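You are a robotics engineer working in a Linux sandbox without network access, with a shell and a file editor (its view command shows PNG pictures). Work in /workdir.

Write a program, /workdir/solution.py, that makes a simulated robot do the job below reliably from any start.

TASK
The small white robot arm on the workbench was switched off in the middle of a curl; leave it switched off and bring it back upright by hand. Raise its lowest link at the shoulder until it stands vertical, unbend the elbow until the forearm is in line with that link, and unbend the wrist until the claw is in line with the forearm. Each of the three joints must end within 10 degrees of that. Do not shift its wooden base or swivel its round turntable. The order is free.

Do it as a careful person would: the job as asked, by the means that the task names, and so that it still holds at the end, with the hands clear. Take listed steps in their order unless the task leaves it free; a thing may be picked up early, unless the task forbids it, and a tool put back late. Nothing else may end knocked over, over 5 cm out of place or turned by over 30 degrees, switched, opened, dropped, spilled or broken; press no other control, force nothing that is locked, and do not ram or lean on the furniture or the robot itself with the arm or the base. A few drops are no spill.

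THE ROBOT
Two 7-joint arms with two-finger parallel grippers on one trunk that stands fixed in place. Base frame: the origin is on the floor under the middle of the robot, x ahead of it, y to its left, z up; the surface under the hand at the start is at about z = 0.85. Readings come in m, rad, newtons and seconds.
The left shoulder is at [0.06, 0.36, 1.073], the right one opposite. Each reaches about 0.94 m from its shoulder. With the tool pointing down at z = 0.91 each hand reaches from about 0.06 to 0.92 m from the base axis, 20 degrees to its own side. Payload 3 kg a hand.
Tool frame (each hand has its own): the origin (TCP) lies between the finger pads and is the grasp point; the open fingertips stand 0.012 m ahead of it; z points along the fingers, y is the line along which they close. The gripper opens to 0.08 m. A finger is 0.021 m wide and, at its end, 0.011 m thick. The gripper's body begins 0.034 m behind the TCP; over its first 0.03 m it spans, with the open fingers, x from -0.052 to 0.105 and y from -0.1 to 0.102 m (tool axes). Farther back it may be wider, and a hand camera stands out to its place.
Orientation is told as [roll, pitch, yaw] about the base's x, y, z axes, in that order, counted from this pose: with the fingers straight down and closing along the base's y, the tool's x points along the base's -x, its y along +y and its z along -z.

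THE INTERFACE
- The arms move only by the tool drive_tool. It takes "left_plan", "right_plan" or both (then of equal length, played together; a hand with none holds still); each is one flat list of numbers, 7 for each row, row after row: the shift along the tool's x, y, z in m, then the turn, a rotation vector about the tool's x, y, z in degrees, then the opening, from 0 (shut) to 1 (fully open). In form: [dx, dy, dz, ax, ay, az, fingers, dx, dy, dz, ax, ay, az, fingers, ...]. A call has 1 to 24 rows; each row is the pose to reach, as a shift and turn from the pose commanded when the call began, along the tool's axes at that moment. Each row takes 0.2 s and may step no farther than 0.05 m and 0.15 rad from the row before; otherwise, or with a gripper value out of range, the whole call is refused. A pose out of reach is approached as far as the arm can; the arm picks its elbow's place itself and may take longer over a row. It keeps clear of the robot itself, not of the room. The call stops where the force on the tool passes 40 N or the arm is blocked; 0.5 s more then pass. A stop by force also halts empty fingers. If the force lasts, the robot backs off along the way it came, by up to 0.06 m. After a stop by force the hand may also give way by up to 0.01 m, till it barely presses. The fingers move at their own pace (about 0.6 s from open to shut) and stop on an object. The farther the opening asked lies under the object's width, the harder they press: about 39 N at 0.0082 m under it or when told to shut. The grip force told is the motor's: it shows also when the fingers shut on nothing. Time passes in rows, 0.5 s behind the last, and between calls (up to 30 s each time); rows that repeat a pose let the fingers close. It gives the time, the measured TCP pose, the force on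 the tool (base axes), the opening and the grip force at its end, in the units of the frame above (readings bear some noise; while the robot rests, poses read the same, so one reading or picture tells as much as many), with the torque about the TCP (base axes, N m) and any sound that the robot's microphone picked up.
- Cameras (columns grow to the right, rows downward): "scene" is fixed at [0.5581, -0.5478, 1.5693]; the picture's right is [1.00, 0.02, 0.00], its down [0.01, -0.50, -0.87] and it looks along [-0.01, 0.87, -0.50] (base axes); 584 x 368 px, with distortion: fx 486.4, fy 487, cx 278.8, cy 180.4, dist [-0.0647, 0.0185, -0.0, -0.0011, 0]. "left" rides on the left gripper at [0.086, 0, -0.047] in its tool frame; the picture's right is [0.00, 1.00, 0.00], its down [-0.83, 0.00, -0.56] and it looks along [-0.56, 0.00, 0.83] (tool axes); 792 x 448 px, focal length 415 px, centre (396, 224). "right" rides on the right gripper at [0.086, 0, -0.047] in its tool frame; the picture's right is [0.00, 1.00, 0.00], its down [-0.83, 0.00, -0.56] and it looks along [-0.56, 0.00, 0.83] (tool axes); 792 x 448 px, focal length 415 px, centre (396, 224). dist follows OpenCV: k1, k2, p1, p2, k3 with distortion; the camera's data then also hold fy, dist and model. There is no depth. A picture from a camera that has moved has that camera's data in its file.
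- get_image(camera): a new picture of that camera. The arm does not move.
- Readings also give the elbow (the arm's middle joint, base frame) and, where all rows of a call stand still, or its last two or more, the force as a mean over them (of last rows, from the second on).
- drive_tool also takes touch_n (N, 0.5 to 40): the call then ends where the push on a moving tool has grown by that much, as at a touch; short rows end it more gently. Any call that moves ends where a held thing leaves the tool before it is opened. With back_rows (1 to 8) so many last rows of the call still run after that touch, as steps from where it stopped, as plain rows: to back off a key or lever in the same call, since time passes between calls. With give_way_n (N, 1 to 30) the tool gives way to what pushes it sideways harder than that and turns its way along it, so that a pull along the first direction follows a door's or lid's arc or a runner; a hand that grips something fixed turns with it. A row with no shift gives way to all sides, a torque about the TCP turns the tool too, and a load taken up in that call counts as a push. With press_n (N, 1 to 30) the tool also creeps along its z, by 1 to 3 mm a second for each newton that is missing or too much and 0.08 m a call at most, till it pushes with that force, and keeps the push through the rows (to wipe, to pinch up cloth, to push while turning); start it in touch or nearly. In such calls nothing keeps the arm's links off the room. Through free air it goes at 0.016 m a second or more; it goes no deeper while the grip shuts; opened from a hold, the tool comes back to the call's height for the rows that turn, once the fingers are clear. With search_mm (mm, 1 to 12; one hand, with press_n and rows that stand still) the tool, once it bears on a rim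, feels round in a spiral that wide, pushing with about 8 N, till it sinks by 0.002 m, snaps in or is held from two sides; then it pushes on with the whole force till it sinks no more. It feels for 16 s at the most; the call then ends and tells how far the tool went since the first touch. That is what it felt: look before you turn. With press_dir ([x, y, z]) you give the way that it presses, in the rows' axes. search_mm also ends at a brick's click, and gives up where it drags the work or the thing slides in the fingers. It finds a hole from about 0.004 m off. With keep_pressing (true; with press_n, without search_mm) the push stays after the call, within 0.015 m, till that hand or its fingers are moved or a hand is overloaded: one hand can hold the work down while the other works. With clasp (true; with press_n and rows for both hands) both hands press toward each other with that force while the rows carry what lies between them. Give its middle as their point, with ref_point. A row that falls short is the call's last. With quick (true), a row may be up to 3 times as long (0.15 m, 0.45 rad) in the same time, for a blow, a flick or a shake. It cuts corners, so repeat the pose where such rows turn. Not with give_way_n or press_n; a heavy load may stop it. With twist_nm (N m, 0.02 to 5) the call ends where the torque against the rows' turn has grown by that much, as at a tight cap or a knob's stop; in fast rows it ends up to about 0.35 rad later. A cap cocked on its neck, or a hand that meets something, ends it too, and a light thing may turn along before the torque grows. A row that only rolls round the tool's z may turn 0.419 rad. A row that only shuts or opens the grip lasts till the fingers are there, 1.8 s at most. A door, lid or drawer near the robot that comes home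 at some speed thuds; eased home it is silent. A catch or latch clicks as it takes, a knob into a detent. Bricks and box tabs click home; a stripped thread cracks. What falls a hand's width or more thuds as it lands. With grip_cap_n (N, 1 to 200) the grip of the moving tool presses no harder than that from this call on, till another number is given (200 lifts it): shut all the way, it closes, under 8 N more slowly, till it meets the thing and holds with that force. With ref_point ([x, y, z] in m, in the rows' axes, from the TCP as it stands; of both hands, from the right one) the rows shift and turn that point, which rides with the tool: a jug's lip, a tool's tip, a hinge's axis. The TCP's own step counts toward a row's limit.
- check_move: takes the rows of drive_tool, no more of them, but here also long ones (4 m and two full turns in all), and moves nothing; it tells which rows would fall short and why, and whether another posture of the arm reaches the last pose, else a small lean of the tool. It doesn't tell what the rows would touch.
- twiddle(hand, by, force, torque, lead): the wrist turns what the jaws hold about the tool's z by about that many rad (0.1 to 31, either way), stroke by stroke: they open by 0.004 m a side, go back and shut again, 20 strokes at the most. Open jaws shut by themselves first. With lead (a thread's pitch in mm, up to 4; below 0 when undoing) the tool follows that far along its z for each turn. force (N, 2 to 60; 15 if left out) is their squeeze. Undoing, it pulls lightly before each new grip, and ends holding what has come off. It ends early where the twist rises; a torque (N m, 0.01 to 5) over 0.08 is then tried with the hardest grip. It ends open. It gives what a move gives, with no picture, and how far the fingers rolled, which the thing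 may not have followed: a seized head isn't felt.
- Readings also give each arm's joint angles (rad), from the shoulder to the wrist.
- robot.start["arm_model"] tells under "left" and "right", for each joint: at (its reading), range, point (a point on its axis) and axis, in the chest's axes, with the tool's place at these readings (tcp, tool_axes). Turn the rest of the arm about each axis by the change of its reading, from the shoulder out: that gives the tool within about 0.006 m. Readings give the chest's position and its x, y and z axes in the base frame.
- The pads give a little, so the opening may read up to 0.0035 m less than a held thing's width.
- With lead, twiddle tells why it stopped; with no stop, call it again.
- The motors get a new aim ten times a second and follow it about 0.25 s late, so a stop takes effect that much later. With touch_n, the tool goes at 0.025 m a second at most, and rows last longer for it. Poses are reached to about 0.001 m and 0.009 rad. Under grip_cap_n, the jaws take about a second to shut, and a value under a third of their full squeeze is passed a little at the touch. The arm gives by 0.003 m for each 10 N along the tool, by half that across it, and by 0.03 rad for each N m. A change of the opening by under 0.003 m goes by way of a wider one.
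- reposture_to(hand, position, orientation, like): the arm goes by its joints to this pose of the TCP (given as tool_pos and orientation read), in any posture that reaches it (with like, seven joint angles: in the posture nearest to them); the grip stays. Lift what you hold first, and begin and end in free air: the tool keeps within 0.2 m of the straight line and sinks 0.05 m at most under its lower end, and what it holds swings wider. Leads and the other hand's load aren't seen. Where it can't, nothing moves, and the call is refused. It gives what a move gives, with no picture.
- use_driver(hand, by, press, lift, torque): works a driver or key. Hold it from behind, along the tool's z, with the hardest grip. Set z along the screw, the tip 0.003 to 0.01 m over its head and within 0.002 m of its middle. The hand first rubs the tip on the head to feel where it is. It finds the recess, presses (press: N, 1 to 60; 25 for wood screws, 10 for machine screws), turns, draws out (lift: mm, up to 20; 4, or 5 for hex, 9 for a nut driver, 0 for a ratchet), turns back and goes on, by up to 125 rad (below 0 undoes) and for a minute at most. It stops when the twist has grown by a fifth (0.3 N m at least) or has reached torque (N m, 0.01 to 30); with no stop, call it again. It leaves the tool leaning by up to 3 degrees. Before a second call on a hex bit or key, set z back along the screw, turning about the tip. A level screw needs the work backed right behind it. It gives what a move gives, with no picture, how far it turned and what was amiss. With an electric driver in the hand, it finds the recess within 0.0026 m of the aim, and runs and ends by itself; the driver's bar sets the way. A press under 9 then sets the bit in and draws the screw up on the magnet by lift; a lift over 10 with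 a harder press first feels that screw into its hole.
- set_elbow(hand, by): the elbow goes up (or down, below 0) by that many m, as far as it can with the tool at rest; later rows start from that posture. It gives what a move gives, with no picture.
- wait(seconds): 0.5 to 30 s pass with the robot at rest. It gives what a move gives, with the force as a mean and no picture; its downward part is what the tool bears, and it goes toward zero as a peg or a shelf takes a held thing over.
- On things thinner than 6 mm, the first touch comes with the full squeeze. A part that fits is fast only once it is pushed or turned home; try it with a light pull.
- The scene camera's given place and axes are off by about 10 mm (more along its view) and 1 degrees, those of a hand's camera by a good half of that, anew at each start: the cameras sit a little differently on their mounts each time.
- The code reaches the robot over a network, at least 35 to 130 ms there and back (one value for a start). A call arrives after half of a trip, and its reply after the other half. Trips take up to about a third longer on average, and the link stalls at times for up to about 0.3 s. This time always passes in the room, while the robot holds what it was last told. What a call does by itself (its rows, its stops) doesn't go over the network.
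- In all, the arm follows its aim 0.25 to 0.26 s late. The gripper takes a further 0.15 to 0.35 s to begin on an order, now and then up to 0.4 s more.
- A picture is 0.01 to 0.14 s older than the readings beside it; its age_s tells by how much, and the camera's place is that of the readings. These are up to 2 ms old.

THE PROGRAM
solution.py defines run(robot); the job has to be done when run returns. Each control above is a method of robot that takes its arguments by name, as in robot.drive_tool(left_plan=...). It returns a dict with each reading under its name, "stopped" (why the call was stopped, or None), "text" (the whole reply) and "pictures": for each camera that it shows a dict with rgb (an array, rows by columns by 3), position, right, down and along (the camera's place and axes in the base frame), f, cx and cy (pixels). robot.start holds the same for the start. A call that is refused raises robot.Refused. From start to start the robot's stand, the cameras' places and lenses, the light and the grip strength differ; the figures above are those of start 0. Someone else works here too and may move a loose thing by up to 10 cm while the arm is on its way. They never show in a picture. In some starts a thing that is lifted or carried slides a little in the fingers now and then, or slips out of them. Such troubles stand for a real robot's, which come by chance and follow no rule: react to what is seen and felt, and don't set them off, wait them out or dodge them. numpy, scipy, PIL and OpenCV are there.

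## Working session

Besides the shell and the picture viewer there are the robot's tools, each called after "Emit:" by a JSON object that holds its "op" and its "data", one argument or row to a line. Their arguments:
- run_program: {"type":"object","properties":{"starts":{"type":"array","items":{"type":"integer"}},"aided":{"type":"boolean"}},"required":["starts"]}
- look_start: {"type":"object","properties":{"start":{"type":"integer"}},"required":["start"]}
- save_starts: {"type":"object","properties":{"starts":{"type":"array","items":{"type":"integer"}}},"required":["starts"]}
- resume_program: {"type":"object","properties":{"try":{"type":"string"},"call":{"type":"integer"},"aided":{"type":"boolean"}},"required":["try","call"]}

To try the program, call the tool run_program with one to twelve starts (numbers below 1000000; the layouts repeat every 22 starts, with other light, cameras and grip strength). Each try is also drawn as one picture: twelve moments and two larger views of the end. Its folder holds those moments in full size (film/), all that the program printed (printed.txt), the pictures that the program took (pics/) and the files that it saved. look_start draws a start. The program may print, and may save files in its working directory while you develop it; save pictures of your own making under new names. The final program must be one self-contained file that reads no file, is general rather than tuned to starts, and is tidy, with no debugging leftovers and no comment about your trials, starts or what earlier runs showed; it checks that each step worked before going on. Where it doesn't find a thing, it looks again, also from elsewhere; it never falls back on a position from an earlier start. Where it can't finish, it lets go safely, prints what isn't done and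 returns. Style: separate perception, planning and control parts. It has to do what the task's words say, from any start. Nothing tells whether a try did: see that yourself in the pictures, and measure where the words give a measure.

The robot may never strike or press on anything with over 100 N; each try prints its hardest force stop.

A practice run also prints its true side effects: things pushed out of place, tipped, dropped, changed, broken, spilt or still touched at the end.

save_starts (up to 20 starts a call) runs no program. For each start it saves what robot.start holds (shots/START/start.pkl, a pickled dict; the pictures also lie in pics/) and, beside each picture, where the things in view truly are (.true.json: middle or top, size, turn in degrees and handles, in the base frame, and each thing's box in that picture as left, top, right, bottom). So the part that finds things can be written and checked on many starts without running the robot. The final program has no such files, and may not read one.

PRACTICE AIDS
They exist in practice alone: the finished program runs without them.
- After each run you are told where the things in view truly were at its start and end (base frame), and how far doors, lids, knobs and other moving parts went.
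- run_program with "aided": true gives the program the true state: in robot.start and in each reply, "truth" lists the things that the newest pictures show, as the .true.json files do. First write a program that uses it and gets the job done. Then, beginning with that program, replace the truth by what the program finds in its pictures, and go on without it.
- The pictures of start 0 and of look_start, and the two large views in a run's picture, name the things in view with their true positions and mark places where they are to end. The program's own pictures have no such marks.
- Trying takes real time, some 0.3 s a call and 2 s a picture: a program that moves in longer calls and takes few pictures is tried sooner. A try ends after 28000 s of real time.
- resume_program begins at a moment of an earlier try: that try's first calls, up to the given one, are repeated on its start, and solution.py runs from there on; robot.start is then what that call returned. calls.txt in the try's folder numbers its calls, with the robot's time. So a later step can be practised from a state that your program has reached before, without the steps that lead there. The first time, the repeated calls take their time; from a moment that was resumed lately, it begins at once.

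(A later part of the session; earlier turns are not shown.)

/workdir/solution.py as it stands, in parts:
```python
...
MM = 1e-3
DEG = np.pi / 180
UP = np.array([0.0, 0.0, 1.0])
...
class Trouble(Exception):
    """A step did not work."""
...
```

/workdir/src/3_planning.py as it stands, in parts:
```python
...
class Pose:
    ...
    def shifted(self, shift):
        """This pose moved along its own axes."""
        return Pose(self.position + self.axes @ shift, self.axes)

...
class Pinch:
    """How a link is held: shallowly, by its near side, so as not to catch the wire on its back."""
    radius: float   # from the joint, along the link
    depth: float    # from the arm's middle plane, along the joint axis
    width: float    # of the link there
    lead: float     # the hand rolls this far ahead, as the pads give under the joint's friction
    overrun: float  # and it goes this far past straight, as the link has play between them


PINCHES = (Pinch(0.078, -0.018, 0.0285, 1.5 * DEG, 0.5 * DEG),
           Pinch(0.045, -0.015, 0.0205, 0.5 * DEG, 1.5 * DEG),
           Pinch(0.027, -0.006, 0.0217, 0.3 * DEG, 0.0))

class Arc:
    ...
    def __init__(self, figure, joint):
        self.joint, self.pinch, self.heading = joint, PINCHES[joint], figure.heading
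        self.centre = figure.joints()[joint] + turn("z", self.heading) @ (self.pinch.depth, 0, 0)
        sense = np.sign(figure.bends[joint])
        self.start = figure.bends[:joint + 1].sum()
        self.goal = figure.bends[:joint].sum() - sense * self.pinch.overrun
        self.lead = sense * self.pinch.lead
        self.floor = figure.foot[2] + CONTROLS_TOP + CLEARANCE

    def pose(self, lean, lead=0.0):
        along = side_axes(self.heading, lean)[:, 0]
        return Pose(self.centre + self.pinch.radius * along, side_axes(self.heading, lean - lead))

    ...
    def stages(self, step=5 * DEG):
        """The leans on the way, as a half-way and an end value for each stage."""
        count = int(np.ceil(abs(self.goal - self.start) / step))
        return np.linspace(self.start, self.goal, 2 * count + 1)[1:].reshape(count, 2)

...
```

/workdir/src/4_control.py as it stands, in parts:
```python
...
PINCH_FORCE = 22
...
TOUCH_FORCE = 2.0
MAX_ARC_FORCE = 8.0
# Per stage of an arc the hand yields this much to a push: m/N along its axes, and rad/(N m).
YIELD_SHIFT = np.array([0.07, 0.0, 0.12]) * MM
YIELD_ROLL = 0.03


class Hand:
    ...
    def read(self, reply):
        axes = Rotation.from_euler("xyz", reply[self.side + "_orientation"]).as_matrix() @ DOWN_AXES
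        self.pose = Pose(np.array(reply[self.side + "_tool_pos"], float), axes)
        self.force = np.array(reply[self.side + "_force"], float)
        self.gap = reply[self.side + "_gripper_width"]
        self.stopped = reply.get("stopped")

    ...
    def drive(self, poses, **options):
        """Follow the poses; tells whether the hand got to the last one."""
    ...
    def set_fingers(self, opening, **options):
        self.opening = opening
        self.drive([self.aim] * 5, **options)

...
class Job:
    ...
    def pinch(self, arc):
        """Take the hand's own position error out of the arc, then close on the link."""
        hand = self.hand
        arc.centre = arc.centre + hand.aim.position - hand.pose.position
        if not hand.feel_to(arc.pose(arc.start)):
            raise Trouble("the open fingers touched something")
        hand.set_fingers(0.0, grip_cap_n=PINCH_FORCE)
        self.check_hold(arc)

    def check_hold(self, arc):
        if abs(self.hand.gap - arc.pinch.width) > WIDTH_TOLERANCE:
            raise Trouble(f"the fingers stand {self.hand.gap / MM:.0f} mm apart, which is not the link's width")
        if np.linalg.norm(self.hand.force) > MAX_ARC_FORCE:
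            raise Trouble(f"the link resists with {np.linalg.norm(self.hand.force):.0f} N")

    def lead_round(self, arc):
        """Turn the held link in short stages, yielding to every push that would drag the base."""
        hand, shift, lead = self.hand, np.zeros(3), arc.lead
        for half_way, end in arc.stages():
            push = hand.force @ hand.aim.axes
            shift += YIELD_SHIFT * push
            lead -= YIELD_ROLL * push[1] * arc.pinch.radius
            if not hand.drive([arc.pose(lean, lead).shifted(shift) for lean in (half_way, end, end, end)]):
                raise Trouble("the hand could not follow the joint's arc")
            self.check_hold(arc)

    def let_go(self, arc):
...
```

```bash
cd /workdir && python - <<'EOF'
import re
p=open('src/3_planning.py').read()
p=p.replace('''    lead: float     # the hand rolls this far ahead, as the pads give under the joint's friction
    overrun: float  # and it goes this far past straight, as the link has play between them
''','''    lead: float     # the hand rolls this far ahead, as the pads give under the joint's friction
''')
p=p.replace('''PINCHES = (Pinch(0.078, -0.018, 0.0285, 1.5 * DEG, 0.5 * DEG),
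           Pinch(0.045, -0.015, 0.0205, 0.5 * DEG, 1.5 * DEG),
           Pinch(0.027, -0.006, 0.0217, 0.3 * DEG, 0.0))''','''PINCHES = (Pinch(0.078, -0.018, 0.0285, 2.5 * DEG),
           Pinch(0.045, -0.015, 0.0205, 1.7 * DEG),
           Pinch(0.027, -0.006, 0.0217, 0.3 * DEG))''')
p=p.replace('''        sense = np.sign(figure.bends[joint])
        self.start = figure.bends[:joint + 1].sum()
        self.goal = figure.bends[:joint].sum() - sense * self.pinch.overrun
        self.lead = sense * self.pinch.lead
''','''        self.start, self.goal = figure.bends[:joint + 1].sum(), figure.bends[:joint].sum()
        self.lead = np.sign(figure.bends[joint]) * self.pinch.lead
''')
open('src/3_planning.py','w').write(p)
c=open('src/4_control.py').read()
c=c.replace('''MAX_ARC_FORCE = 8.0
# Per stage of an arc the hand yields this much to a push: m/N along its axes, and rad/(N m).
YIELD_SHIFT = np.array([0.07, 0.0, 0.12]) * MM
YIELD_ROLL = 0.03
''','''# On an arc the hand bears down lightly, since a base that is relieved of its weight slides.
BEARING = 3.0 * UP
MAX_STRAY_FORCE = 8.0
# Per stage of an arc the hand yields this far to each newton of any other force.
YIELD = 0.07 * MM
''')
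c=c.replace('''        hand.set_fingers(0.0, grip_cap_n=PINCH_FORCE)
        self.check_hold(arc)

    def check_hold(self, arc):
''','''        hand.set_fingers(0.0, grip_cap_n=PINCH_FORCE)
        self.check_hold(arc, hand.force)

    def check_hold(self, arc, stray_force):
''')
c=c.replace('''        if np.linalg.norm(self.hand.force) > MAX_ARC_FORCE:
            raise Trouble(f"the link resists with {np.linalg.norm(self.hand.force):.0f} N")
''','''        if np.linalg.norm(stray_force) > MAX_STRAY_FORCE:
            raise Trouble(f"the link resists with {np.linalg.norm(stray_force):.0f} N")
''')
c=c.replace('''        hand, shift, lead = self.hand, np.zeros(3), arc.lead
        for half_way, end in arc.stages():
            push = hand.force @ hand.aim.axes
            shift += YIELD_SHIFT * push
            lead -= YIELD_ROLL * push[1] * arc.pinch.radius
            if not hand.drive([arc.pose(lean, lead).shifted(shift) for lean in (half_way, end, end, end)]):
                raise Trouble("the hand could not follow the joint's arc")
            self.check_hold(arc)
''','''        hand = self.hand
        arc.centre += YIELD * (hand.force - BEARING)
        for half_way, end in arc.stages():
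            arc.centre += YIELD * (hand.force - BEARING)
            if not hand.drive([arc.pose(lean, arc.lead) for lean in (half_way, end, end, end)]):
                raise Trouble("the hand could not follow the joint's arc")
            self.check_hold(arc, hand.force - BEARING)
''')
c=c.replace("arc.centre = arc.centre + hand.aim.position - hand.pose.position","arc.centre += hand.aim.position - hand.pose.position")
open('src/4_control.py','w').write(c)
EOF
cat src/*.py > solution.py; diff final_v1.py solution.py; python -c "import solution"; python -m pyflakes solution.py 2>&1 | head
```

```text
591d590
<     overrun: float  # and it goes this far past straight, as the link has play between them
594,596c593,595
< PINCHES = (Pinch(0.078, -0.018, 0.0285, 1.5 * DEG, 0.5 * DEG),
<            Pinch(0.045, -0.015, 0.0205, 0.5 * DEG, 1.5 * DEG),
<            Pinch(0.027, -0.006, 0.0217, 0.3 * DEG, 0.0))
---
> PINCHES = (Pinch(0.078, -0.018, 0.0285, 2.5 * DEG),
>            Pinch(0.045, -0.015, 0.0205, 1.7 * DEG),
>            Pinch(0.027, -0.006, 0.0217, 0.3 * DEG))
605,608c604,605
<         sense = np.sign(figure.bends[joint])
<         self.start = figure.bends[:joint + 1].sum()
<         self.goal = figure.bends[:joint].sum() - sense * self.pinch.overrun
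<         self.lead = sense * self.pinch.lead
---
>         self.start, self.goal = figure.bends[:joint + 1].sum(), figure.bends[:joint].sum()
>         self.lead = np.sign(figure.bends[joint]) * self.pinch.lead
643,646c640,644
< MAX_ARC_FORCE = 8.0
< # Per stage of an arc the hand yields this much to a push: m/N along its axes, and rad/(N m).
< YIELD_SHIFT = np.array([0.07, 0.0, 0.12]) * MM
< YIELD_ROLL = 0.03
---
> # On an arc the hand bears down lightly, since a base that is relieved of its weight slides.
> BEARING = 3.0 * UP
> MAX_STRAY_FORCE = 8.0
> # Per stage of an arc the hand yields this far to each newton of any other force.
> YIELD = 0.07 * MM
802c800
<         arc.centre = arc.centre + hand.aim.position - hand.pose.position
---
>         arc.centre += hand.aim.position - hand.pose.position
806c804
<         self.check_hold(arc)
---
>         self.check_hold(arc, hand.force)
808c806
<     def check_hold(self, arc):
---
>     def check_hold(self, arc, stray_force):
811,812c809,810
<         if np.linalg.norm(self.hand.force) > MAX_ARC_FORCE:
<             raise Trouble(f"the link resists with {np.linalg.norm(self.hand.force):.0f} N")
---
>         if np.linalg.norm(stray_force) > MAX_STRAY_FORCE:
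>             raise Trouble(f"the link resists with {np.linalg.norm(stray_force):.0f} N")
816c814,815
<         hand, shift, lead = self.hand, np.zeros(3), arc.lead
---
>         hand = self.hand
>         arc.centre += YIELD * (hand.force - BEARING)
818,821c817,818
<             push = hand.force @ hand.aim.axes
<             shift += YIELD_SHIFT * push
<             lead -= YIELD_ROLL * push[1] * arc.pinch.radius
<             if not hand.drive([arc.pose(lean, lead).shifted(shift) for lean in (half_way, end, end, end)]):
---
>             arc.centre += YIELD * (hand.force - BEARING)
>             if not hand.drive([arc.pose(lean, arc.lead) for lean in (half_way, end, end, end)]):
823c820
<             self.check_hold(arc)
---
>             self.check_hold(arc, hand.force - BEARING)
python3.13: No module named pyflakes
```

Emit:
{"op": "run_program", "data": {
  "starts": [14021,15138,16277,17390,18455,19562,20684,21719,22843,23958,25067,26172]
}}

```text
start 14021: the program ran to its end; ended at 155 s after 86 calls; force stops 0; side effects: none; picture: runs/015_start14021/film.png
truly, at the start (base frame, m): upper arm link middle [0.67, -0.071, 1.0], turned to 35.0 degrees (shut -90.0, open 90.0); forearm link middle [0.67, 0.011, 1.039], turned to 60.0 degrees (shut -75.0, open 105.0); wrist link middle [0.671, 0.078, 1.013], turned to 50.0 degrees (shut -90.0, open 90.0); claw finger middle [0.659, 0.096, 0.987], slid to 0.0 (shut 0.0, open 0.017); long nylon spacer middle [0.864, 0.087, 1.197], turned -90.0 degrees
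truly, at the end (base frame, m): upper arm link middle [0.67, -0.109, 1.012], turned to 0.4 degrees (shut -90.0, open 90.0); forearm link middle [0.67, -0.108, 1.117], turned to 0.4 degrees (shut -75.0, open 105.0); wrist link middle [0.671, -0.107, 1.196], turned to -0.1 degrees (shut -90.0, open 90.0); claw finger middle [0.659, -0.107, 1.227], slid to 0.0 (shut 0.0, open 0.017); arm power switch middle [0.578, -0.037, 0.89], slid to 0.0 (shut 0.0, open 0.014)
truly, parts that move: upper arm link turns from -90 (shut) to 90 (open) degrees: 35 at the start, -0.1 to 35 on the way, 0.4 at the end; forearm link turns from -75 (shut) to 105 (open) degrees: 60 at the start, 0.3 to 60.4 on the way, 0.4 at the end; wrist link turns from -90 (shut) to 90 (open) degrees: 50 at the start, -0.1 to 51.3 on the way, -0.1 at the end; claw finger slides from 0 (shut) to 17 (open) mm: 0 at the start, 0 to 0 on the way, 0 at the end; arm power switch slides from 0 (shut) to 14 (open) mm: 0 at the start, 0 to 0 on the way, 0 at the end; curl key slides from 0 (shut) to 2 (open) mm: -0 at the start, -0 to -0 on the way, -0 at the end; home key slides from 0 (shut) to 2 (open) mm: -0 at the start, -0 to -0 on the way, -0 at the end; turn dial turns from -70 (shut) to 70 (open) degrees: 0 at the start, 0 to 0 on the way, 0 at the end
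Done: the shoulder is +0.5 degrees from straight.
Done: the elbow is +0.3 degrees from straight.
Done: the wrist is +0.2 degrees from straight.
The base is 0.3 mm from where it was found, and the turntable has turned by -0.0 degrees.

start 15138: the program ran to its end; ended at 159 s after 86 calls; force stops 0; side effects: none; picture: runs/015_start15138/film.png
truly, at the start (base frame, m): upper arm link middle [0.67, -0.021, 1.0], turned to 35.0 degrees (shut -90.0, open 90.0); forearm link middle [0.67, 0.061, 1.039], turned to 60.0 degrees (shut -75.0, open 105.0); wrist link middle [0.671, 0.128, 1.013], turned to 50.0 degrees (shut -90.0, open 90.0); long nylon spacer middle [0.864, 0.137, 1.197], turned -90.0 degrees; claw finger middle [0.659, 0.146, 0.987], slid to 0.0 (shut 0.0, open 0.017)
truly, at the end (base frame, m): upper arm link middle [0.67, -0.06, 1.012], turned to -0.0 degrees (shut -90.0, open 90.0); forearm link middle [0.67, -0.059, 1.117], turned to 1.2 degrees (shut -75.0, open 105.0); wrist link middle [0.671, -0.057, 1.196], turned to 0.1 degrees (shut -90.0, open 90.0); claw finger middle [0.659, -0.056, 1.227], slid to 0.0 (shut 0.0, open 0.017); arm power switch middle [0.578, 0.013, 0.89], slid to 0.0 (shut 0.0, open 0.014); curl key middle [0.579, -0.033, 0.884], slid to -0.0 (shut 0.0, open 0.002)
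truly, parts that move: upper arm link turns from -90 (shut) to 90 (open) degrees: 35 at the start, -0.4 to 35 on the way, -0 at the end; forearm link turns from -75 (shut) to 105 (open) degrees: 60 at the start, 1.1 to 60.4 on the way, 1.2 at the end; wrist link turns from -90 (shut) to 90 (open) degrees: 50 at the start, 0.1 to 51.9 on the way, 0.1 at the end; claw finger slides from 0 (shut) to 17 (open) mm: 0 at the start, 0 to 0 on the way, 0 at the end; arm power switch slides from 0 (shut) to 14 (open) mm: 0 at the start, 0 to 0 on the way, 0 at the end; curl key slides from 0 (shut) to 2 (open) mm: -0 at the start, -0 to -0 on the way, -0 at the end; home key slides from 0 (shut) to 2 (open) mm: -0 at the start, -0 to -0 on the way, -0 at the end; grip key slides from 0 (shut) to 2 (open) mm: -0 at the start, -0 to -0 on the way, -0 at the end
Done: the shoulder is +0.1 degrees from straight.
Done: the elbow is +1.2 degrees from straight.
Done: the wrist is -0.1 degrees from straight.
The base is 0.5 mm from where it was found, and the turntable has turned by +0.1 degrees.

start 16277: the program ran to its end; ended at 155 s after 86 calls; force stops 0; side effects: none; picture: runs/015_start16277/film.png
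truly, at the start (base frame, m): upper arm link middle [0.67, -0.022, 1.0], turned to 35.0 degrees (shut -90.0, open 90.0); forearm link middle [0.67, 0.061, 1.039], turned to 60.0 degrees (shut -75.0, open 105.0); wrist link middle [0.671, 0.128, 1.013], turned to 50.0 degrees (shut -90.0, open 90.0); claw finger middle [0.659, 0.146, 0.987], slid to 0.0 (shut 0.0, open 0.017)
truly, at the end (base frame, m): upper arm link middle [0.67, -0.06, 1.012], turned to -0.2 degrees (shut -90.0, open 90.0); forearm link middle [0.67, -0.06, 1.117], turned to 0.1 degrees (shut -75.0, open 105.0); wrist link middle [0.671, -0.06, 1.196], turned to -0.1 degrees (shut -90.0, open 90.0); claw finger middle [0.659, -0.061, 1.227], slid to 0.0 (shut 0.0, open 0.017); arm power switch middle [0.578, 0.013, 0.89], slid to 0.0 (shut 0.0, open 0.014); curl key middle [0.579, -0.033, 0.884], slid to -0.0 (shut 0.0, open 0.002); home key middle [0.579, -0.06, 0.884], slid to -0.0 (shut 0.0, open 0.002)
truly, parts that move: upper arm link turns from -90 (shut) to 90 (open) degrees: 35 at the start, -0.5 to 35 on the way, -0.2 at the end; forearm link turns from -75 (shut) to 105 (open) degrees: 60 at the start, 0.1 to 60.4 on the way, 0.1 at the end; wrist link turns from -90 (shut) to 90 (open) degrees: 50 at the start, -0.1 to 51.1 on the way, -0.1 at the end; claw finger slides from 0 (shut) to 17 (open) mm: 0 at the start, 0 to 0 on the way, 0 at the end; arm power switch slides from 0 (shut) to 14 (open) mm: 0 at the start, 0 to 0 on the way, 0 at the end; curl key slides from 0 (shut) to 2 (open) mm: -0 at the start, -0 to -0 on the way, -0 at the end; home key slides from 0 (shut) to 2 (open) mm: -0 at the start, -0 to -0 on the way, -0 at the end; turn dial turns from -70 (shut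) to 70 (open) degrees: 0 at the start, 0 to 0 on the way, -0 at the end
Done: the shoulder is -0.2 degrees from straight.
Done: the elbow is +0.0 degrees from straight.
Done: the wrist is +0.4 degrees from straight.
The base is 0.2 mm from where it was found, and the turntable has turned by -0.4 degrees.

start 17390: the program ran to its end; ended at 183 s after 99 calls; force stops 0; side effects: none; picture: runs/015_start17390/film.png
truly, at the start (base frame, m): upper arm link middle [0.67, -0.072, 1.0], turned to 35.0 degrees (shut -90.0, open 90.0); forearm link middle [0.67, 0.011, 1.039], turned to 60.0 degrees (shut -75.0, open 105.0); wrist link middle [0.671, 0.078, 1.013], turned to 50.0 degrees (shut -90.0, open 90.0); long nylon spacer middle [0.864, 0.087, 1.197], turned -90.0 degrees; claw finger middle [0.659, 0.096, 0.987], slid to 0.0 (shut 0.0, open 0.017); large parts bin middle [0.907, 0.075, 1.211], turned -90.0 degrees; small parts bin middle [0.924, 0.205, 1.183], turned -90.0 degrees
truly, at the end (base frame, m): upper arm link middle [0.67, -0.109, 1.012], turned to -0.1 degrees (shut -90.0, open 90.0); forearm link middle [0.67, -0.109, 1.117], turned to 0.6 degrees (shut -75.0, open 105.0); wrist link middle [0.671, -0.108, 1.196], turned to 0.2 degrees (shut -90.0, open 90.0); claw finger middle [0.659, -0.108, 1.227], slid to 0.0 (shut 0.0, open 0.017); arm power switch middle [0.578, -0.037, 0.89], slid to 0.0 (shut 0.0, open 0.014)
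truly, parts that move: upper arm link turns from -90 (shut) to 90 (open) degrees: 35 at the start, -0.2 to 35 on the way, -0.1 at the end; forearm link turns from -75 (shut) to 105 (open) degrees: 60 at the start, 0.5 to 60.4 on the way, 0.6 at the end; wrist link turns from -90 (shut) to 90 (open) degrees: 50 at the start, 0.2 to 51.3 on the way, 0.2 at the end; claw finger slides from 0 (shut) to 17 (open) mm: 0 at the start, 0 to 0 on the way, 0 at the end; arm power switch slides from 0 (shut) to 14 (open) mm: 0 at the start, 0 to 0 on the way, 0 at the end; curl key slides from 0 (shut) to 2 (open) mm: -0 at the start, -0 to -0 on the way, -0 at the end; home key slides from 0 (shut) to 2 (open) mm: -0 at the start, -0 to -0 on the way, -0 at the end; grip key slides from 0 (shut) to 2 (open) mm: -0 at the start, -0 to -0 on the way, -0 at the end
At the elbow, the link resists with 9 N; looking again.
Done: the shoulder is +0.1 degrees from straight.
Done: the elbow is +0.6 degrees from straight.
Done: the wrist is +0.4 degrees from straight.
The base is 0.5 mm from where it was found, and the turntable has turned by -0.5 degrees.

start 18455: the program ran to its end; ended at 187 s after 100 calls; force stops 0; side effects: none; picture: runs/015_start18455/film.png
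truly, at the start (base frame, m): upper arm link middle [0.67, -0.021, 1.0], turned to 35.0 degrees (shut -90.0, open 90.0); forearm link middle [0.67, 0.061, 1.039], turned to 60.0 degrees (shut -75.0, open 105.0); wrist link middle [0.671, 0.128, 1.013], turned to 50.0 degrees (shut -90.0, open 90.0); claw finger middle [0.659, 0.146, 0.987], slid to 0.0 (shut 0.0, open 0.017); long nylon spacer middle [0.864, 0.137, 1.197], turned -90.0 degrees; hex bolt middle [0.888, 0.125, 1.186], turned 88.0 degrees
truly, at the end (base frame, m): upper arm link middle [0.67, -0.06, 1.012], turned to 0.1 degrees (shut -90.0, open 90.0); forearm link middle [0.67, -0.059, 1.117], turned to 0.3 degrees (shut -75.0, open 105.0); wrist link middle [0.671, -0.058, 1.196], turned to -0.0 degrees (shut -90.0, open 90.0); claw finger middle [0.659, -0.058, 1.227], slid to 0.0 (shut 0.0, open 0.017); arm power switch middle [0.578, 0.013, 0.89], slid to 0.0 (shut 0.0, open 0.014); curl key middle [0.579, -0.033, 0.884], slid to -0.0 (shut 0.0, open 0.002); home key middle [0.579, -0.06, 0.884], slid to -0.0 (shut 0.0, open 0.002)
truly, parts that move: upper arm link turns from -90 (shut) to 90 (open) degrees: 35 at the start, -0.1 to 35 on the way, 0.1 at the end; forearm link turns from -75 (shut) to 105 (open) degrees: 60 at the start, 0.3 to 60.4 on the way, 0.3 at the end; wrist link turns from -90 (shut) to 90 (open) degrees: 50 at the start, 0 to 51.2 on the way, -0 at the end; claw finger slides from 0 (shut) to 17 (open) mm: 0 at the start, 0 to 0 on the way, 0 at the end; arm power switch slides from 0 (shut) to 14 (open) mm: 0 at the start, 0 to 0 on the way, 0 at the end; curl key slides from 0 (shut) to 2 (open) mm: -0 at the start, -0 to -0 on the way, -0 at the end; home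 key slides from 0 (shut) to 2 (open) mm: -0 at the start, -0 to -0 on the way, -0 at the end; turn dial turns from -70 (shut) to 70 (open) degrees: 0 at the start, 0 to 0 on the way, 0 at the end
At the wrist, the link resists with 9 N; looking again.
Done: the shoulder is +0.3 degrees from straight.
Done: the elbow is +0.1 degrees from straight.
Done: the wrist is +0.5 degrees from straight.
The base is 0.3 mm from where it was found, and the turntable has turned by -0.4 degrees.

start 19562: the program ran to its end; ended at 186 s after 99 calls; force stops 0; side effects: none; picture: runs/015_start19562/film.png
truly, at the start (base frame, m): upper arm link middle [0.67, -0.071, 1.0], turned to 35.0 degrees (shut -90.0, open 90.0); forearm link middle [0.67, 0.011, 1.039], turned to 60.0 degrees (shut -75.0, open 105.0); wrist link middle [0.671, 0.078, 1.013], turned to 50.0 degrees (shut -90.0, open 90.0); long nylon spacer middle [0.864, 0.087, 1.197], turned -90.0 degrees; claw finger middle [0.659, 0.096, 0.987], slid to 0.0 (shut 0.0, open 0.017); large parts bin middle [0.907, 0.075, 1.211], turned -90.0 degrees
truly, at the end (base frame, m): upper arm link middle [0.67, -0.111, 1.012], turned to -0.8 degrees (shut -90.0, open 90.0); forearm link middle [0.67, -0.112, 1.117], turned to 0.9 degrees (shut -75.0, open 105.0); wrist link middle [0.671, -0.112, 1.196], turned to -0.2 degrees (shut -90.0, open 90.0); claw finger middle [0.659, -0.112, 1.227], slid to 0.0 (shut 0.0, open 0.017); arm power switch middle [0.578, -0.037, 0.89], slid to 0.0 (shut 0.0, open 0.014)
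truly, parts that move: upper arm link turns from -90 (shut) to 90 (open) degrees: 35 at the start, -1.3 to 35 on the way, -0.8 at the end; forearm link turns from -75 (shut) to 105 (open) degrees: 60 at the start, 0.8 to 60.5 on the way, 0.9 at the end; wrist link turns from -90 (shut) to 90 (open) degrees: 50 at the start, -0.3 to 51.4 on the way, -0.2 at the end; claw finger slides from 0 (shut) to 17 (open) mm: 0 at the start, 0 to 0 on the way, 0 at the end; arm power switch slides from 0 (shut) to 14 (open) mm: 0 at the start, 0 to 0 on the way, 0 at the end; curl key slides from 0 (shut) to 2 (open) mm: -0 at the start, -0 to -0 on the way, -0 at the end; home key slides from 0 (shut) to 2 (open) mm: -0 at the start, -0 to -0 on the way, -0 at the end; grip key slides from 0 (shut) to 2 (open) mm: -0 at the start, -0 to -0 on the way, -0 at the end
At the shoulder, the link resists with 8 N; looking again.
Done: the shoulder is -0.7 degrees from straight.
Done: the elbow is +0.8 degrees from straight.
Done: the wrist is +0.1 degrees from straight.
The base is 0.2 mm from where it was found, and the turntable has turned by -0.3 degrees.

start 20684: the program ran to its end; ended at 154 s after 86 calls; force stops 0; side effects: none; picture: runs/015_start20684/film.png
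truly, at the start (base frame, m): upper arm link middle [0.67, -0.072, 1.0], turned to 35.0 degrees (shut -90.0, open 90.0); forearm link middle [0.67, 0.011, 1.039], turned to 60.0 degrees (shut -75.0, open 105.0); wrist link middle [0.671, 0.078, 1.013], turned to 50.0 degrees (shut -90.0, open 90.0); claw finger middle [0.659, 0.096, 0.987], slid to 0.0 (shut 0.0, open 0.017); long nylon spacer middle [0.864, 0.087, 1.197], turned -90.0 degrees; arm turntable middle [0.67, -0.11, 0.923], turned to 0.0 degrees (shut -135.0, open 135.0); turn dial middle [0.573, -0.175, 0.893], turned to 0.0 degrees (shut -70.0, open 70.0)
truly, at the end (base frame, m): upper arm link middle [0.67, -0.11, 1.012], turned to 0.5 degrees (shut -90.0, open 90.0); forearm link middle [0.67, -0.108, 1.117], turned to 0.3 degrees (shut -75.0, open 105.0); wrist link middle [0.671, -0.108, 1.196], turned to -0.6 degrees (shut -90.0, open 90.0); claw finger middle [0.659, -0.107, 1.227], slid to 0.0 (shut 0.0, open 0.017); arm power switch middle [0.578, -0.037, 0.89], slid to 0.0 (shut 0.0, open 0.014)
truly, parts that move: upper arm link turns from -90 (shut) to 90 (open) degrees: 35 at the start, -0.3 to 35 on the way, 0.5 at the end; forearm link turns from -75 (shut) to 105 (open) degrees: 60 at the start, 0.3 to 60.4 on the way, 0.3 at the end; wrist link turns from -90 (shut) to 90 (open) degrees: 50 at the start, -0.6 to 51.2 on the way, -0.6 at the end; claw finger slides from 0 (shut) to 17 (open) mm: 0 at the start, 0 to 0 on the way, 0 at the end; arm turntable turns from -135 (shut) to 135 (open) degrees: 0 at the start, 0 to 0.1 on the way, 0.1 at the end; turn dial turns from -70 (shut) to 70 (open) degrees: 0 at the start, 0 to 0 on the way, -0 at the end; arm power switch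 slides from 0 (shut) to 14 (open) mm: 0 at the start, 0 to 0 on the way, 0 at the end; curl key slides from 0 (shut) to 2 (open) mm: -0 at the start, -0 to -0 on the way, -0 at the end
Done: the shoulder is +0.6 degrees from straight.
Done: the elbow is +0.3 degrees from straight.
Done: the wrist is -0.1 degrees from straight.
The base is 0.3 mm from where it was found, and the turntable has turned by -0.2 degrees.

start 21719: the program ran to its end; ended at 153 s after 86 calls; force stops 0; side effects: none; picture: runs/015_start21719/film.png
truly, at the start (base frame, m): upper arm link middle [0.67, -0.021, 1.0], turned to 35.0 degrees (shut -90.0, open 90.0); forearm link middle [0.67, 0.061, 1.039], turned to 60.0 degrees (shut -75.0, open 105.0); wrist link middle [0.671, 0.128, 1.013], turned to 50.0 degrees (shut -90.0, open 90.0); claw finger middle [0.659, 0.146, 0.987], slid to 0.0 (shut 0.0, open 0.017); long nylon spacer middle [0.864, 0.137, 1.197], turned -90.0 degrees
truly, at the end (base frame, m): upper arm link middle [0.67, -0.06, 1.012], turned to 0.2 degrees (shut -90.0, open 90.0); forearm link middle [0.67, -0.059, 1.117], turned to 0.3 degrees (shut -75.0, open 105.0); wrist link middle [0.671, -0.058, 1.196], turned to 0.3 degrees (shut -90.0, open 90.0); claw finger middle [0.659, -0.058, 1.227], slid to 0.0 (shut 0.0, open 0.017); arm power switch middle [0.578, 0.013, 0.89], slid to 0.0 (shut 0.0, open 0.014); curl key middle [0.579, -0.033, 0.884], slid to -0.0 (shut 0.0, open 0.002)
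truly, parts that move: upper arm link turns from -90 (shut) to 90 (open) degrees: 35 at the start, -0 to 35 on the way, 0.2 at the end; forearm link turns from -75 (shut) to 105 (open) degrees: 60 at the start, 0.3 to 60.4 on the way, 0.3 at the end; wrist link turns from -90 (shut) to 90 (open) degrees: 50 at the start, 0.3 to 51.1 on the way, 0.3 at the end; claw finger slides from 0 (shut) to 17 (open) mm: 0 at the start, 0 to 0 on the way, 0 at the end; arm power switch slides from 0 (shut) to 14 (open) mm: 0 at the start, 0 to 0 on the way, 0 at the end; curl key slides from 0 (shut) to 2 (open) mm: -0 at the start, -0 to -0 on the way, -0 at the end; home key slides from 0 (shut) to 2 (open) mm: -0 at the start, -0 to -0 on the way, -0 at the end; grip key slides from 0 (shut) to 2 (open) mm: -0 at the start, -0 to -0 on the way, -0 at the end
Done: the shoulder is +0.4 degrees from straight.
Done: the elbow is +0.1 degrees from straight.
Done: the wrist is +0.6 degrees from straight.
The base is 0.4 mm from where it was found, and the turntable has turned by -0.0 degrees.

start 22843: the program ran to its end; ended at 186 s after 99 calls; force stops 0; side effects: none; picture: runs/015_start22843/film.png
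truly, at the start (base frame, m): upper arm link middle [0.67, -0.072, 1.0], turned to 35.0 degrees (shut -90.0, open 90.0); forearm link middle [0.67, 0.011, 1.039], turned to 60.0 degrees (shut -75.0, open 105.0); wrist link middle [0.671, 0.078, 1.013], turned to 50.0 degrees (shut -90.0, open 90.0); claw finger middle [0.659, 0.096, 0.987], slid to 0.0 (shut 0.0, open 0.017)
truly, at the end (base frame, m): upper arm link middle [0.67, -0.11, 1.012], turned to -1.2 degrees (shut -90.0, open 90.0); forearm link middle [0.67, -0.112, 1.117], turned to 0.8 degrees (shut -75.0, open 105.0); wrist link middle [0.671, -0.112, 1.196], turned to -0.0 degrees (shut -90.0, open 90.0); claw finger middle [0.659, -0.112, 1.227], slid to 0.0 (shut 0.0, open 0.017); arm power switch middle [0.578, -0.036, 0.89], slid to 0.0 (shut 0.0, open 0.014)
truly, parts that move: upper arm link turns from -90 (shut) to 90 (open) degrees: 35 at the start, -1.3 to 35.1 on the way, -1.2 at the end; forearm link turns from -75 (shut) to 105 (open) degrees: 60 at the start, 0.8 to 60.4 on the way, 0.8 at the end; wrist link turns from -90 (shut) to 90 (open) degrees: 50 at the start, -0.2 to 51.3 on the way, -0 at the end; claw finger slides from 0 (shut) to 17 (open) mm: 0 at the start, 0 to 0 on the way, 0 at the end; arm power switch slides from 0 (shut) to 14 (open) mm: 0 at the start, 0 to 0 on the way, 0 at the end; curl key slides from 0 (shut) to 2 (open) mm: -0 at the start, -0 to -0 on the way, -0 at the end; home key slides from 0 (shut) to 2 (open) mm: -0 at the start, -0 to -0 on the way, -0 at the end; turn dial turns from -70 (shut) to 70 (open) degrees: 0 at the start, 0 to 0 on the way, 0 at the end
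At the elbow, the link resists with 8 N; looking again.
Done: the shoulder is -1.0 degrees from straight.
Done: the elbow is +0.8 degrees from straight.
Done: the wrist is +0.3 degrees from straight.
The base is 1.2 mm from where it was found, and the turntable has turned by -1.2 degrees.

start 23958: the program ran to its end; ended at 158 s after 86 calls; force stops 0; side effects: none; picture: runs/015_start23958/film.png
truly, at the start (base frame, m): upper arm link middle [0.67, 0.029, 1.0], turned to 35.0 degrees (shut -90.0, open 90.0); forearm link middle [0.67, 0.111, 1.039], turned to 60.0 degrees (shut -75.0, open 105.0); wrist link middle [0.671, 0.178, 1.013], turned to 50.0 degrees (shut -90.0, open 90.0); long nylon spacer middle [0.864, 0.187, 1.197], turned -90.0 degrees; hex bolt middle [0.888, 0.175, 1.186], turned 88.0 degrees; claw finger middle [0.659, 0.196, 0.987], slid to 0.0 (shut 0.0, open 0.017); large parts bin middle [0.907, 0.175, 1.211], turned -90.0 degrees; hex bolt middle [0.912, 0.176, 1.187], turned -95.0 degrees; small parts bin middle [0.924, 0.306, 1.183], turned -90.0 degrees
truly, at the end (base frame, m): upper arm link middle [0.67, -0.008, 1.012], turned to 1.2 degrees (shut -90.0, open 90.0); forearm link middle [0.67, -0.006, 1.117], turned to -0.2 degrees (shut -75.0, open 105.0); wrist link middle [0.671, -0.005, 1.196], turned to -0.0 degrees (shut -90.0, open 90.0); claw finger middle [0.659, -0.004, 1.227], slid to 0.0 (shut 0.0, open 0.017); turn dial middle [0.573, -0.075, 0.893], turned to 0.0 degrees (shut -70.0, open 70.0); arm power switch middle [0.578, 0.063, 0.89], slid to 0.0 (shut 0.0, open 0.014); home key middle [0.579, -0.01, 0.884], slid to -0.0 (shut 0.0, open 0.002); curl key middle [0.579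, 0.017, 0.884], slid to -0.0 (shut 0.0, open 0.002); grip key middle [0.579, -0.037, 0.884], slid to -0.0 (shut 0.0, open 0.002)
truly, parts that move: upper arm link turns from -90 (shut) to 90 (open) degrees: 35 at the start, 0.7 to 35.5 on the way, 1.2 at the end; forearm link turns from -75 (shut) to 105 (open) degrees: 60 at the start, -0.2 to 60.4 on the way, -0.2 at the end; wrist link turns from -90 (shut) to 90 (open) degrees: 50 at the start, -0.1 to 51.9 on the way, -0 at the end; claw finger slides from 0 (shut) to 17 (open) mm: 0 at the start, 0 to 0 on the way, 0 at the end; turn dial turns from -70 (shut) to 70 (open) degrees: 0 at the start, 0 to 0 on the way, 0 at the end; arm power switch slides from 0 (shut) to 14 (open) mm: 0 at the start, 0 to 0 on the way, 0 at the end; home key slides from 0 (shut) to 2 (open) mm: -0 at the start, -0 to -0 on the way, -0 at the end; curl key slides from 0 (shut) to 2 (open) mm: -0 at the start, -0 to -0 on the way, -0 at the end
Done: the shoulder is +1.3 degrees from straight.
Done: the elbow is -0.1 degrees from straight.
Done: the wrist is +0.2 degrees from straight.
The base is 0.3 mm from where it was found, and the turntable has turned by -1.1 degrees.

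start 25067: the program ran to its end; ended at 162 s after 86 calls; force stops 0; side effects: none; picture: runs/015_start25067/film.png
truly, at the start (base frame, m): upper arm link middle [0.67, 0.028, 1.0], turned to 35.0 degrees (shut -90.0, open 90.0); forearm link middle [0.67, 0.111, 1.039], turned to 60.0 degrees (shut -75.0, open 105.0); wrist link middle [0.671, 0.178, 1.013], turned to 50.0 degrees (shut -90.0, open 90.0); long nylon spacer middle [0.864, 0.187, 1.197], turned -90.0 degrees; claw finger middle [0.659, 0.196, 0.987], slid to 0.0 (shut 0.0, open 0.017); hex bolt middle [0.888, 0.175, 1.186], turned 88.0 degrees; large parts bin middle [0.907, 0.175, 1.211], turned -90.0 degrees; hex bolt middle [0.912, 0.176, 1.187], turned -95.0 degrees; small parts bin middle [0.924, 0.305, 1.183], turned -90.0 degrees; hex bolt middle [0.934, 0.174, 1.187], turned 93.0 degrees
truly, at the end (base frame, m): upper arm link middle [0.67, -0.009, 1.012], turned to 1.0 degrees (shut -90.0, open 90.0); forearm link middle [0.67, -0.007, 1.117], turned to 0.4 degrees (shut -75.0, open 105.0); wrist link middle [0.671, -0.005, 1.196], turned to 0.1 degrees (shut -90.0, open 90.0); claw finger middle [0.659, -0.004, 1.227], slid to 0.0 (shut 0.0, open 0.017); turn dial middle [0.573, -0.075, 0.893], turned to 0.0 degrees (shut -70.0, open 70.0); arm power switch middle [0.578, 0.063, 0.89], slid to 0.0 (shut 0.0, open 0.014); home key middle [0.579, -0.01, 0.884], slid to -0.0 (shut 0.0, open 0.002); curl key middle [0.579, 0.017, 0.884], slid to -0.0 (shut 0.0, open 0.002); grip key middle [0.579, -0.037, 0.884], slid to -0.0 (shut 0.0, open 0.002)
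truly, parts that move: upper arm link turns from -90 (shut) to 90 (open) degrees: 35 at the start, 0.7 to 35.7 on the way, 1 at the end; forearm link turns from -75 (shut) to 105 (open) degrees: 60 at the start, 0.4 to 61.2 on the way, 0.4 at the end; wrist link turns from -90 (shut) to 90 (open) degrees: 50 at the start, 0.1 to 51.9 on the way, 0.1 at the end; claw finger slides from 0 (shut) to 17 (open) mm: 0 at the start, 0 to 0 on the way, 0 at the end; turn dial turns from -70 (shut) to 70 (open) degrees: 0 at the start, 0 to 0 on the way, 0 at the end; arm power switch slides from 0 (shut) to 14 (open) mm: 0 at the start, 0 to 0 on the way, 0 at the end; home key slides from 0 (shut) to 2 (open) mm: -0 at the start, -0 to -0 on the way, -0 at the end; curl key slides from 0 (shut) to 2 (open) mm: -0 at the start, -0 to -0 on the way, -0 at the end
Done: the shoulder is +1.1 degrees from straight.
Done: the elbow is +0.3 degrees from straight.
Done: the wrist is +0.5 degrees from straight.
The base is 0.4 mm from where it was found, and the turntable has turned by -0.6 degrees.

start 26172: the program ran to its end; ended at 189 s after 100 calls; force stops 0; side effects: none; picture: runs/015_start26172/film.png
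truly, at the start (base frame, m): upper arm link middle [0.67, -0.021, 1.0], turned to 35.0 degrees (shut -90.0, open 90.0); forearm link middle [0.67, 0.061, 1.039], turned to 60.0 degrees (shut -75.0, open 105.0); wrist link middle [0.671, 0.128, 1.013], turned to 50.0 degrees (shut -90.0, open 90.0); long nylon spacer middle [0.864, 0.137, 1.197], turned -90.0 degrees; claw finger middle [0.659, 0.146, 0.987], slid to 0.0 (shut 0.0, open 0.017); turn dial middle [0.573, -0.125, 0.893], turned to 0.0 degrees (shut -70.0, open 70.0)
truly, at the end (base frame, m): upper arm link middle [0.671, -0.059, 1.012], turned to -0.1 degrees (shut -90.0, open 90.0); forearm link middle [0.671, -0.06, 1.117], turned to 0.1 degrees (shut -75.0, open 105.0); wrist link middle [0.671, -0.059, 1.196], turned to -0.0 degrees (shut -90.0, open 90.0); claw finger middle [0.66, -0.059, 1.227], slid to 0.0 (shut 0.0, open 0.017); arm power switch middle [0.578, 0.013, 0.89], slid to 0.0 (shut 0.0, open 0.014); curl key middle [0.579, -0.033, 0.884], slid to -0.0 (shut 0.0, open 0.002); home key middle [0.58, -0.06, 0.884], slid to -0.0 (shut 0.0, open 0.002)
truly, parts that move: upper arm link turns from -90 (shut) to 90 (open) degrees: 35 at the start, -0.5 to 35 on the way, -0.1 at the end; forearm link turns from -75 (shut) to 105 (open) degrees: 60 at the start, 0.1 to 60.4 on the way, 0.1 at the end; wrist link turns from -90 (shut) to 90 (open) degrees: 50 at the start, -0 to 51.6 on the way, -0 at the end; claw finger slides from 0 (shut) to 17 (open) mm: 0 at the start, 0 to 0 on the way, 0 at the end; turn dial turns from -70 (shut) to 70 (open) degrees: 0 at the start, 0 to 0 on the way, 0 at the end; arm power switch slides from 0 (shut) to 14 (open) mm: 0 at the start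, 0 to 0 on the way, 0 at the end; curl key slides from 0 (shut) to 2 (open) mm: -0 at the start, -0 to -0 on the way, -0 at the end; home key slides from 0 (shut) to 2 (open) mm: -0 at the start, -0 to -0 on the way, -0 at the end
At the wrist, the link resists with 9 N; looking again.
Done: the shoulder is +0.0 degrees from straight.
Done: the elbow is +0.1 degrees from straight.
Done: the wrist is +0.4 degrees from straight.
The base is 0.5 mm from where it was found, and the turntable has turned by -0.9 degrees.
```

```bash
cd /workdir && ls runs/015_start17390 && sed -n 1,8p runs/015_start17390/calls.txt | cut -c1-400; cat log_tail.py showlog.py
```

```text
calls.txt
film
film.png
pics
printed.txt
solution.py
1 5.5 s drive_tool
2 7.2 s drive_tool
3 10.7 s reposture_to
4 12.7 s drive_tool
5 12.7 s get_image
6 18.6 s drive_tool
7 18.7 s get_image
8 21.1 s drive_tool

import pickle
_L=[];_st={'ph':'','j':-1}
_read=Hand.read
def _r(self,reply):
    _read(self,reply);self.rep={k:v for k,v in reply.items() if k not in('pictures','text')}
Hand.read=_r
_drive=Hand.drive
def _d(self,poses,**kw):
    ok=_drive(self,poses,**kw)
    _L.append(dict(_st,side=self.side,rep=self.rep,aim=(poses[-1].position,poses[-1].axes),pose=(self.pose.position,self.pose.axes),n=len(poses),ok=ok));return ok
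Hand.drive=_d
def _wrap(name):
    f=getattr(Job,name)
    def g(self,arc):
        _st.update(ph=name,j=arc.joint,centre=arc.centre.copy())
        try: return f(self,arc)
        finally: _st.update(ph='')
    setattr(Job,name,g)
for _n in ('approach','pinch','lead_round','let_go'): _wrap(_n)
_run=run
def run(robot):
    try: _run(robot)
    finally: pickle.dump(_L,open('log.pkl','wb'))
import pickle,sys,numpy as np
from scipy.spatial.transform import Rotation as R
np.set_printoptions(precision=1,suppress=True,linewidth=200,formatter={'float':'{:5.1f}'.format})
for run in sys.argv[1:]:
    print(run)
    for e in pickle.load(open(f'runs/{run}/log.pkl','rb')):
        if not e['ph']: continue
        r=e['rep'];s=e['side'];A=e['aim'][1];T={t['name']:t for t in r.get('truth') or []}
        tr=''
        for n in ('upper arm link','forearm link','wrist link'):
            if n in T: tr+=f" {n[0]}{T[n]['now']:.1f}{(np.array(T[n]['pivot'][:2])*1000).round(1).tolist() if n==list(k for k in ('upper arm link','forearm link','wrist link') if k in T)[0] else ''}"
        print(e['j'],e['ph'][:5],'%5.1f'%np.degrees(np.arctan2(A[1,0],A[2,0])),'F',np.array(r[s+'_force'])@A,'T',np.array(r[s+'_wrist_torque'])@A*100,'errW',(e['pose'][0]-e['aim'][0])*1000,np.degrees(R.from_matrix(A.T@e['pose'][1]).as_rotvec()),tr)
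```

View /workdir/runs/015_start22843/film.png

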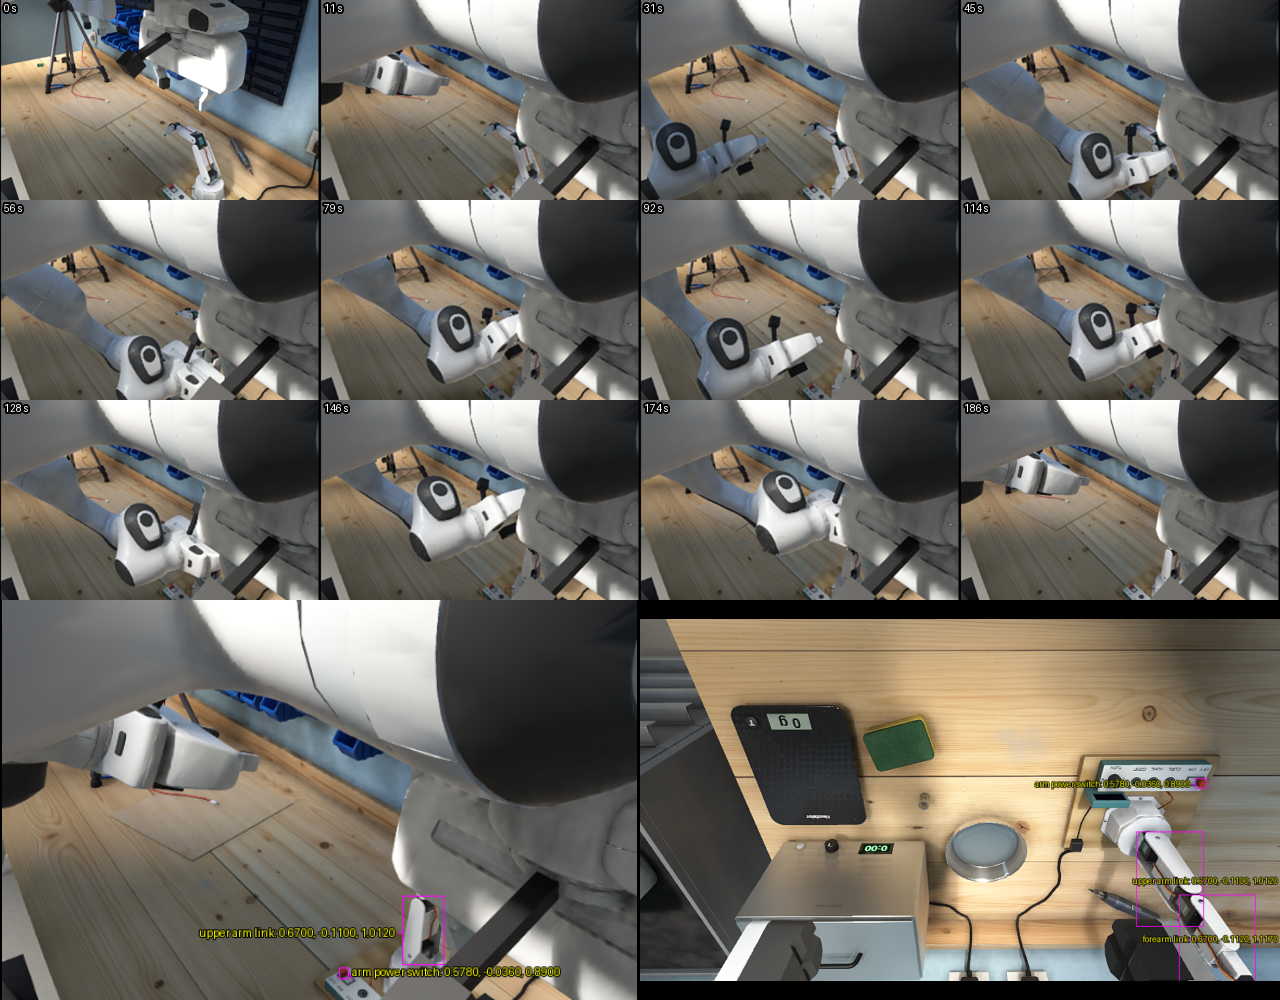

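```bash
cd /workdir && cp solution.py final_v2.py && for s in 17390 18455 19562 22843 26172 14021; do echo $s $(awk '{printf "%s", substr($4,1,1)}' runs/015_start$s/calls.txt); done; cat src/*.py log_tail.py > solution.py
```

```text
17390 ddrdgdgdgdgcdgdgddddddddddddddgdgcdgdgdddddddgdgcdgdgdddddddddddddddddgdgcdgdgdddddddddddddddddgdgd
18455 ddrdgdgdgdgcdgdgddddddddddddddgdgcdgdgdddddddddddddddddddgdgcdgdgddddddddgdgcdgdgdddddddddddddddgdgd
19562 ddrdgdgdgdgcdgdgdddddddgdgcdgdgddddddddddddgdgcdgdgdddddddddddddddddddgdgcdgdgdddddddddddddddddgdgd
22843 ddrdgdgdgdgcdgdgddddddddddddddgdgcdgdgddddddddgdgcdgdgddddddddddddddddgdgcdgdgdddddddddddddddddgdgd
26172 ddrdgdgdgdgcdgdgddddddddddddddgdgcdgdgdddddddddddddddddddgdgcdgdgddddddddgdgcdgdgdddddddddddddddgdgd
14021 ddrdgdgdgdgcdgdgddddddddddddddgdgcdgdgdddddddddddddddddddgdgcdgdgdddddddddddddddddgdgd
```

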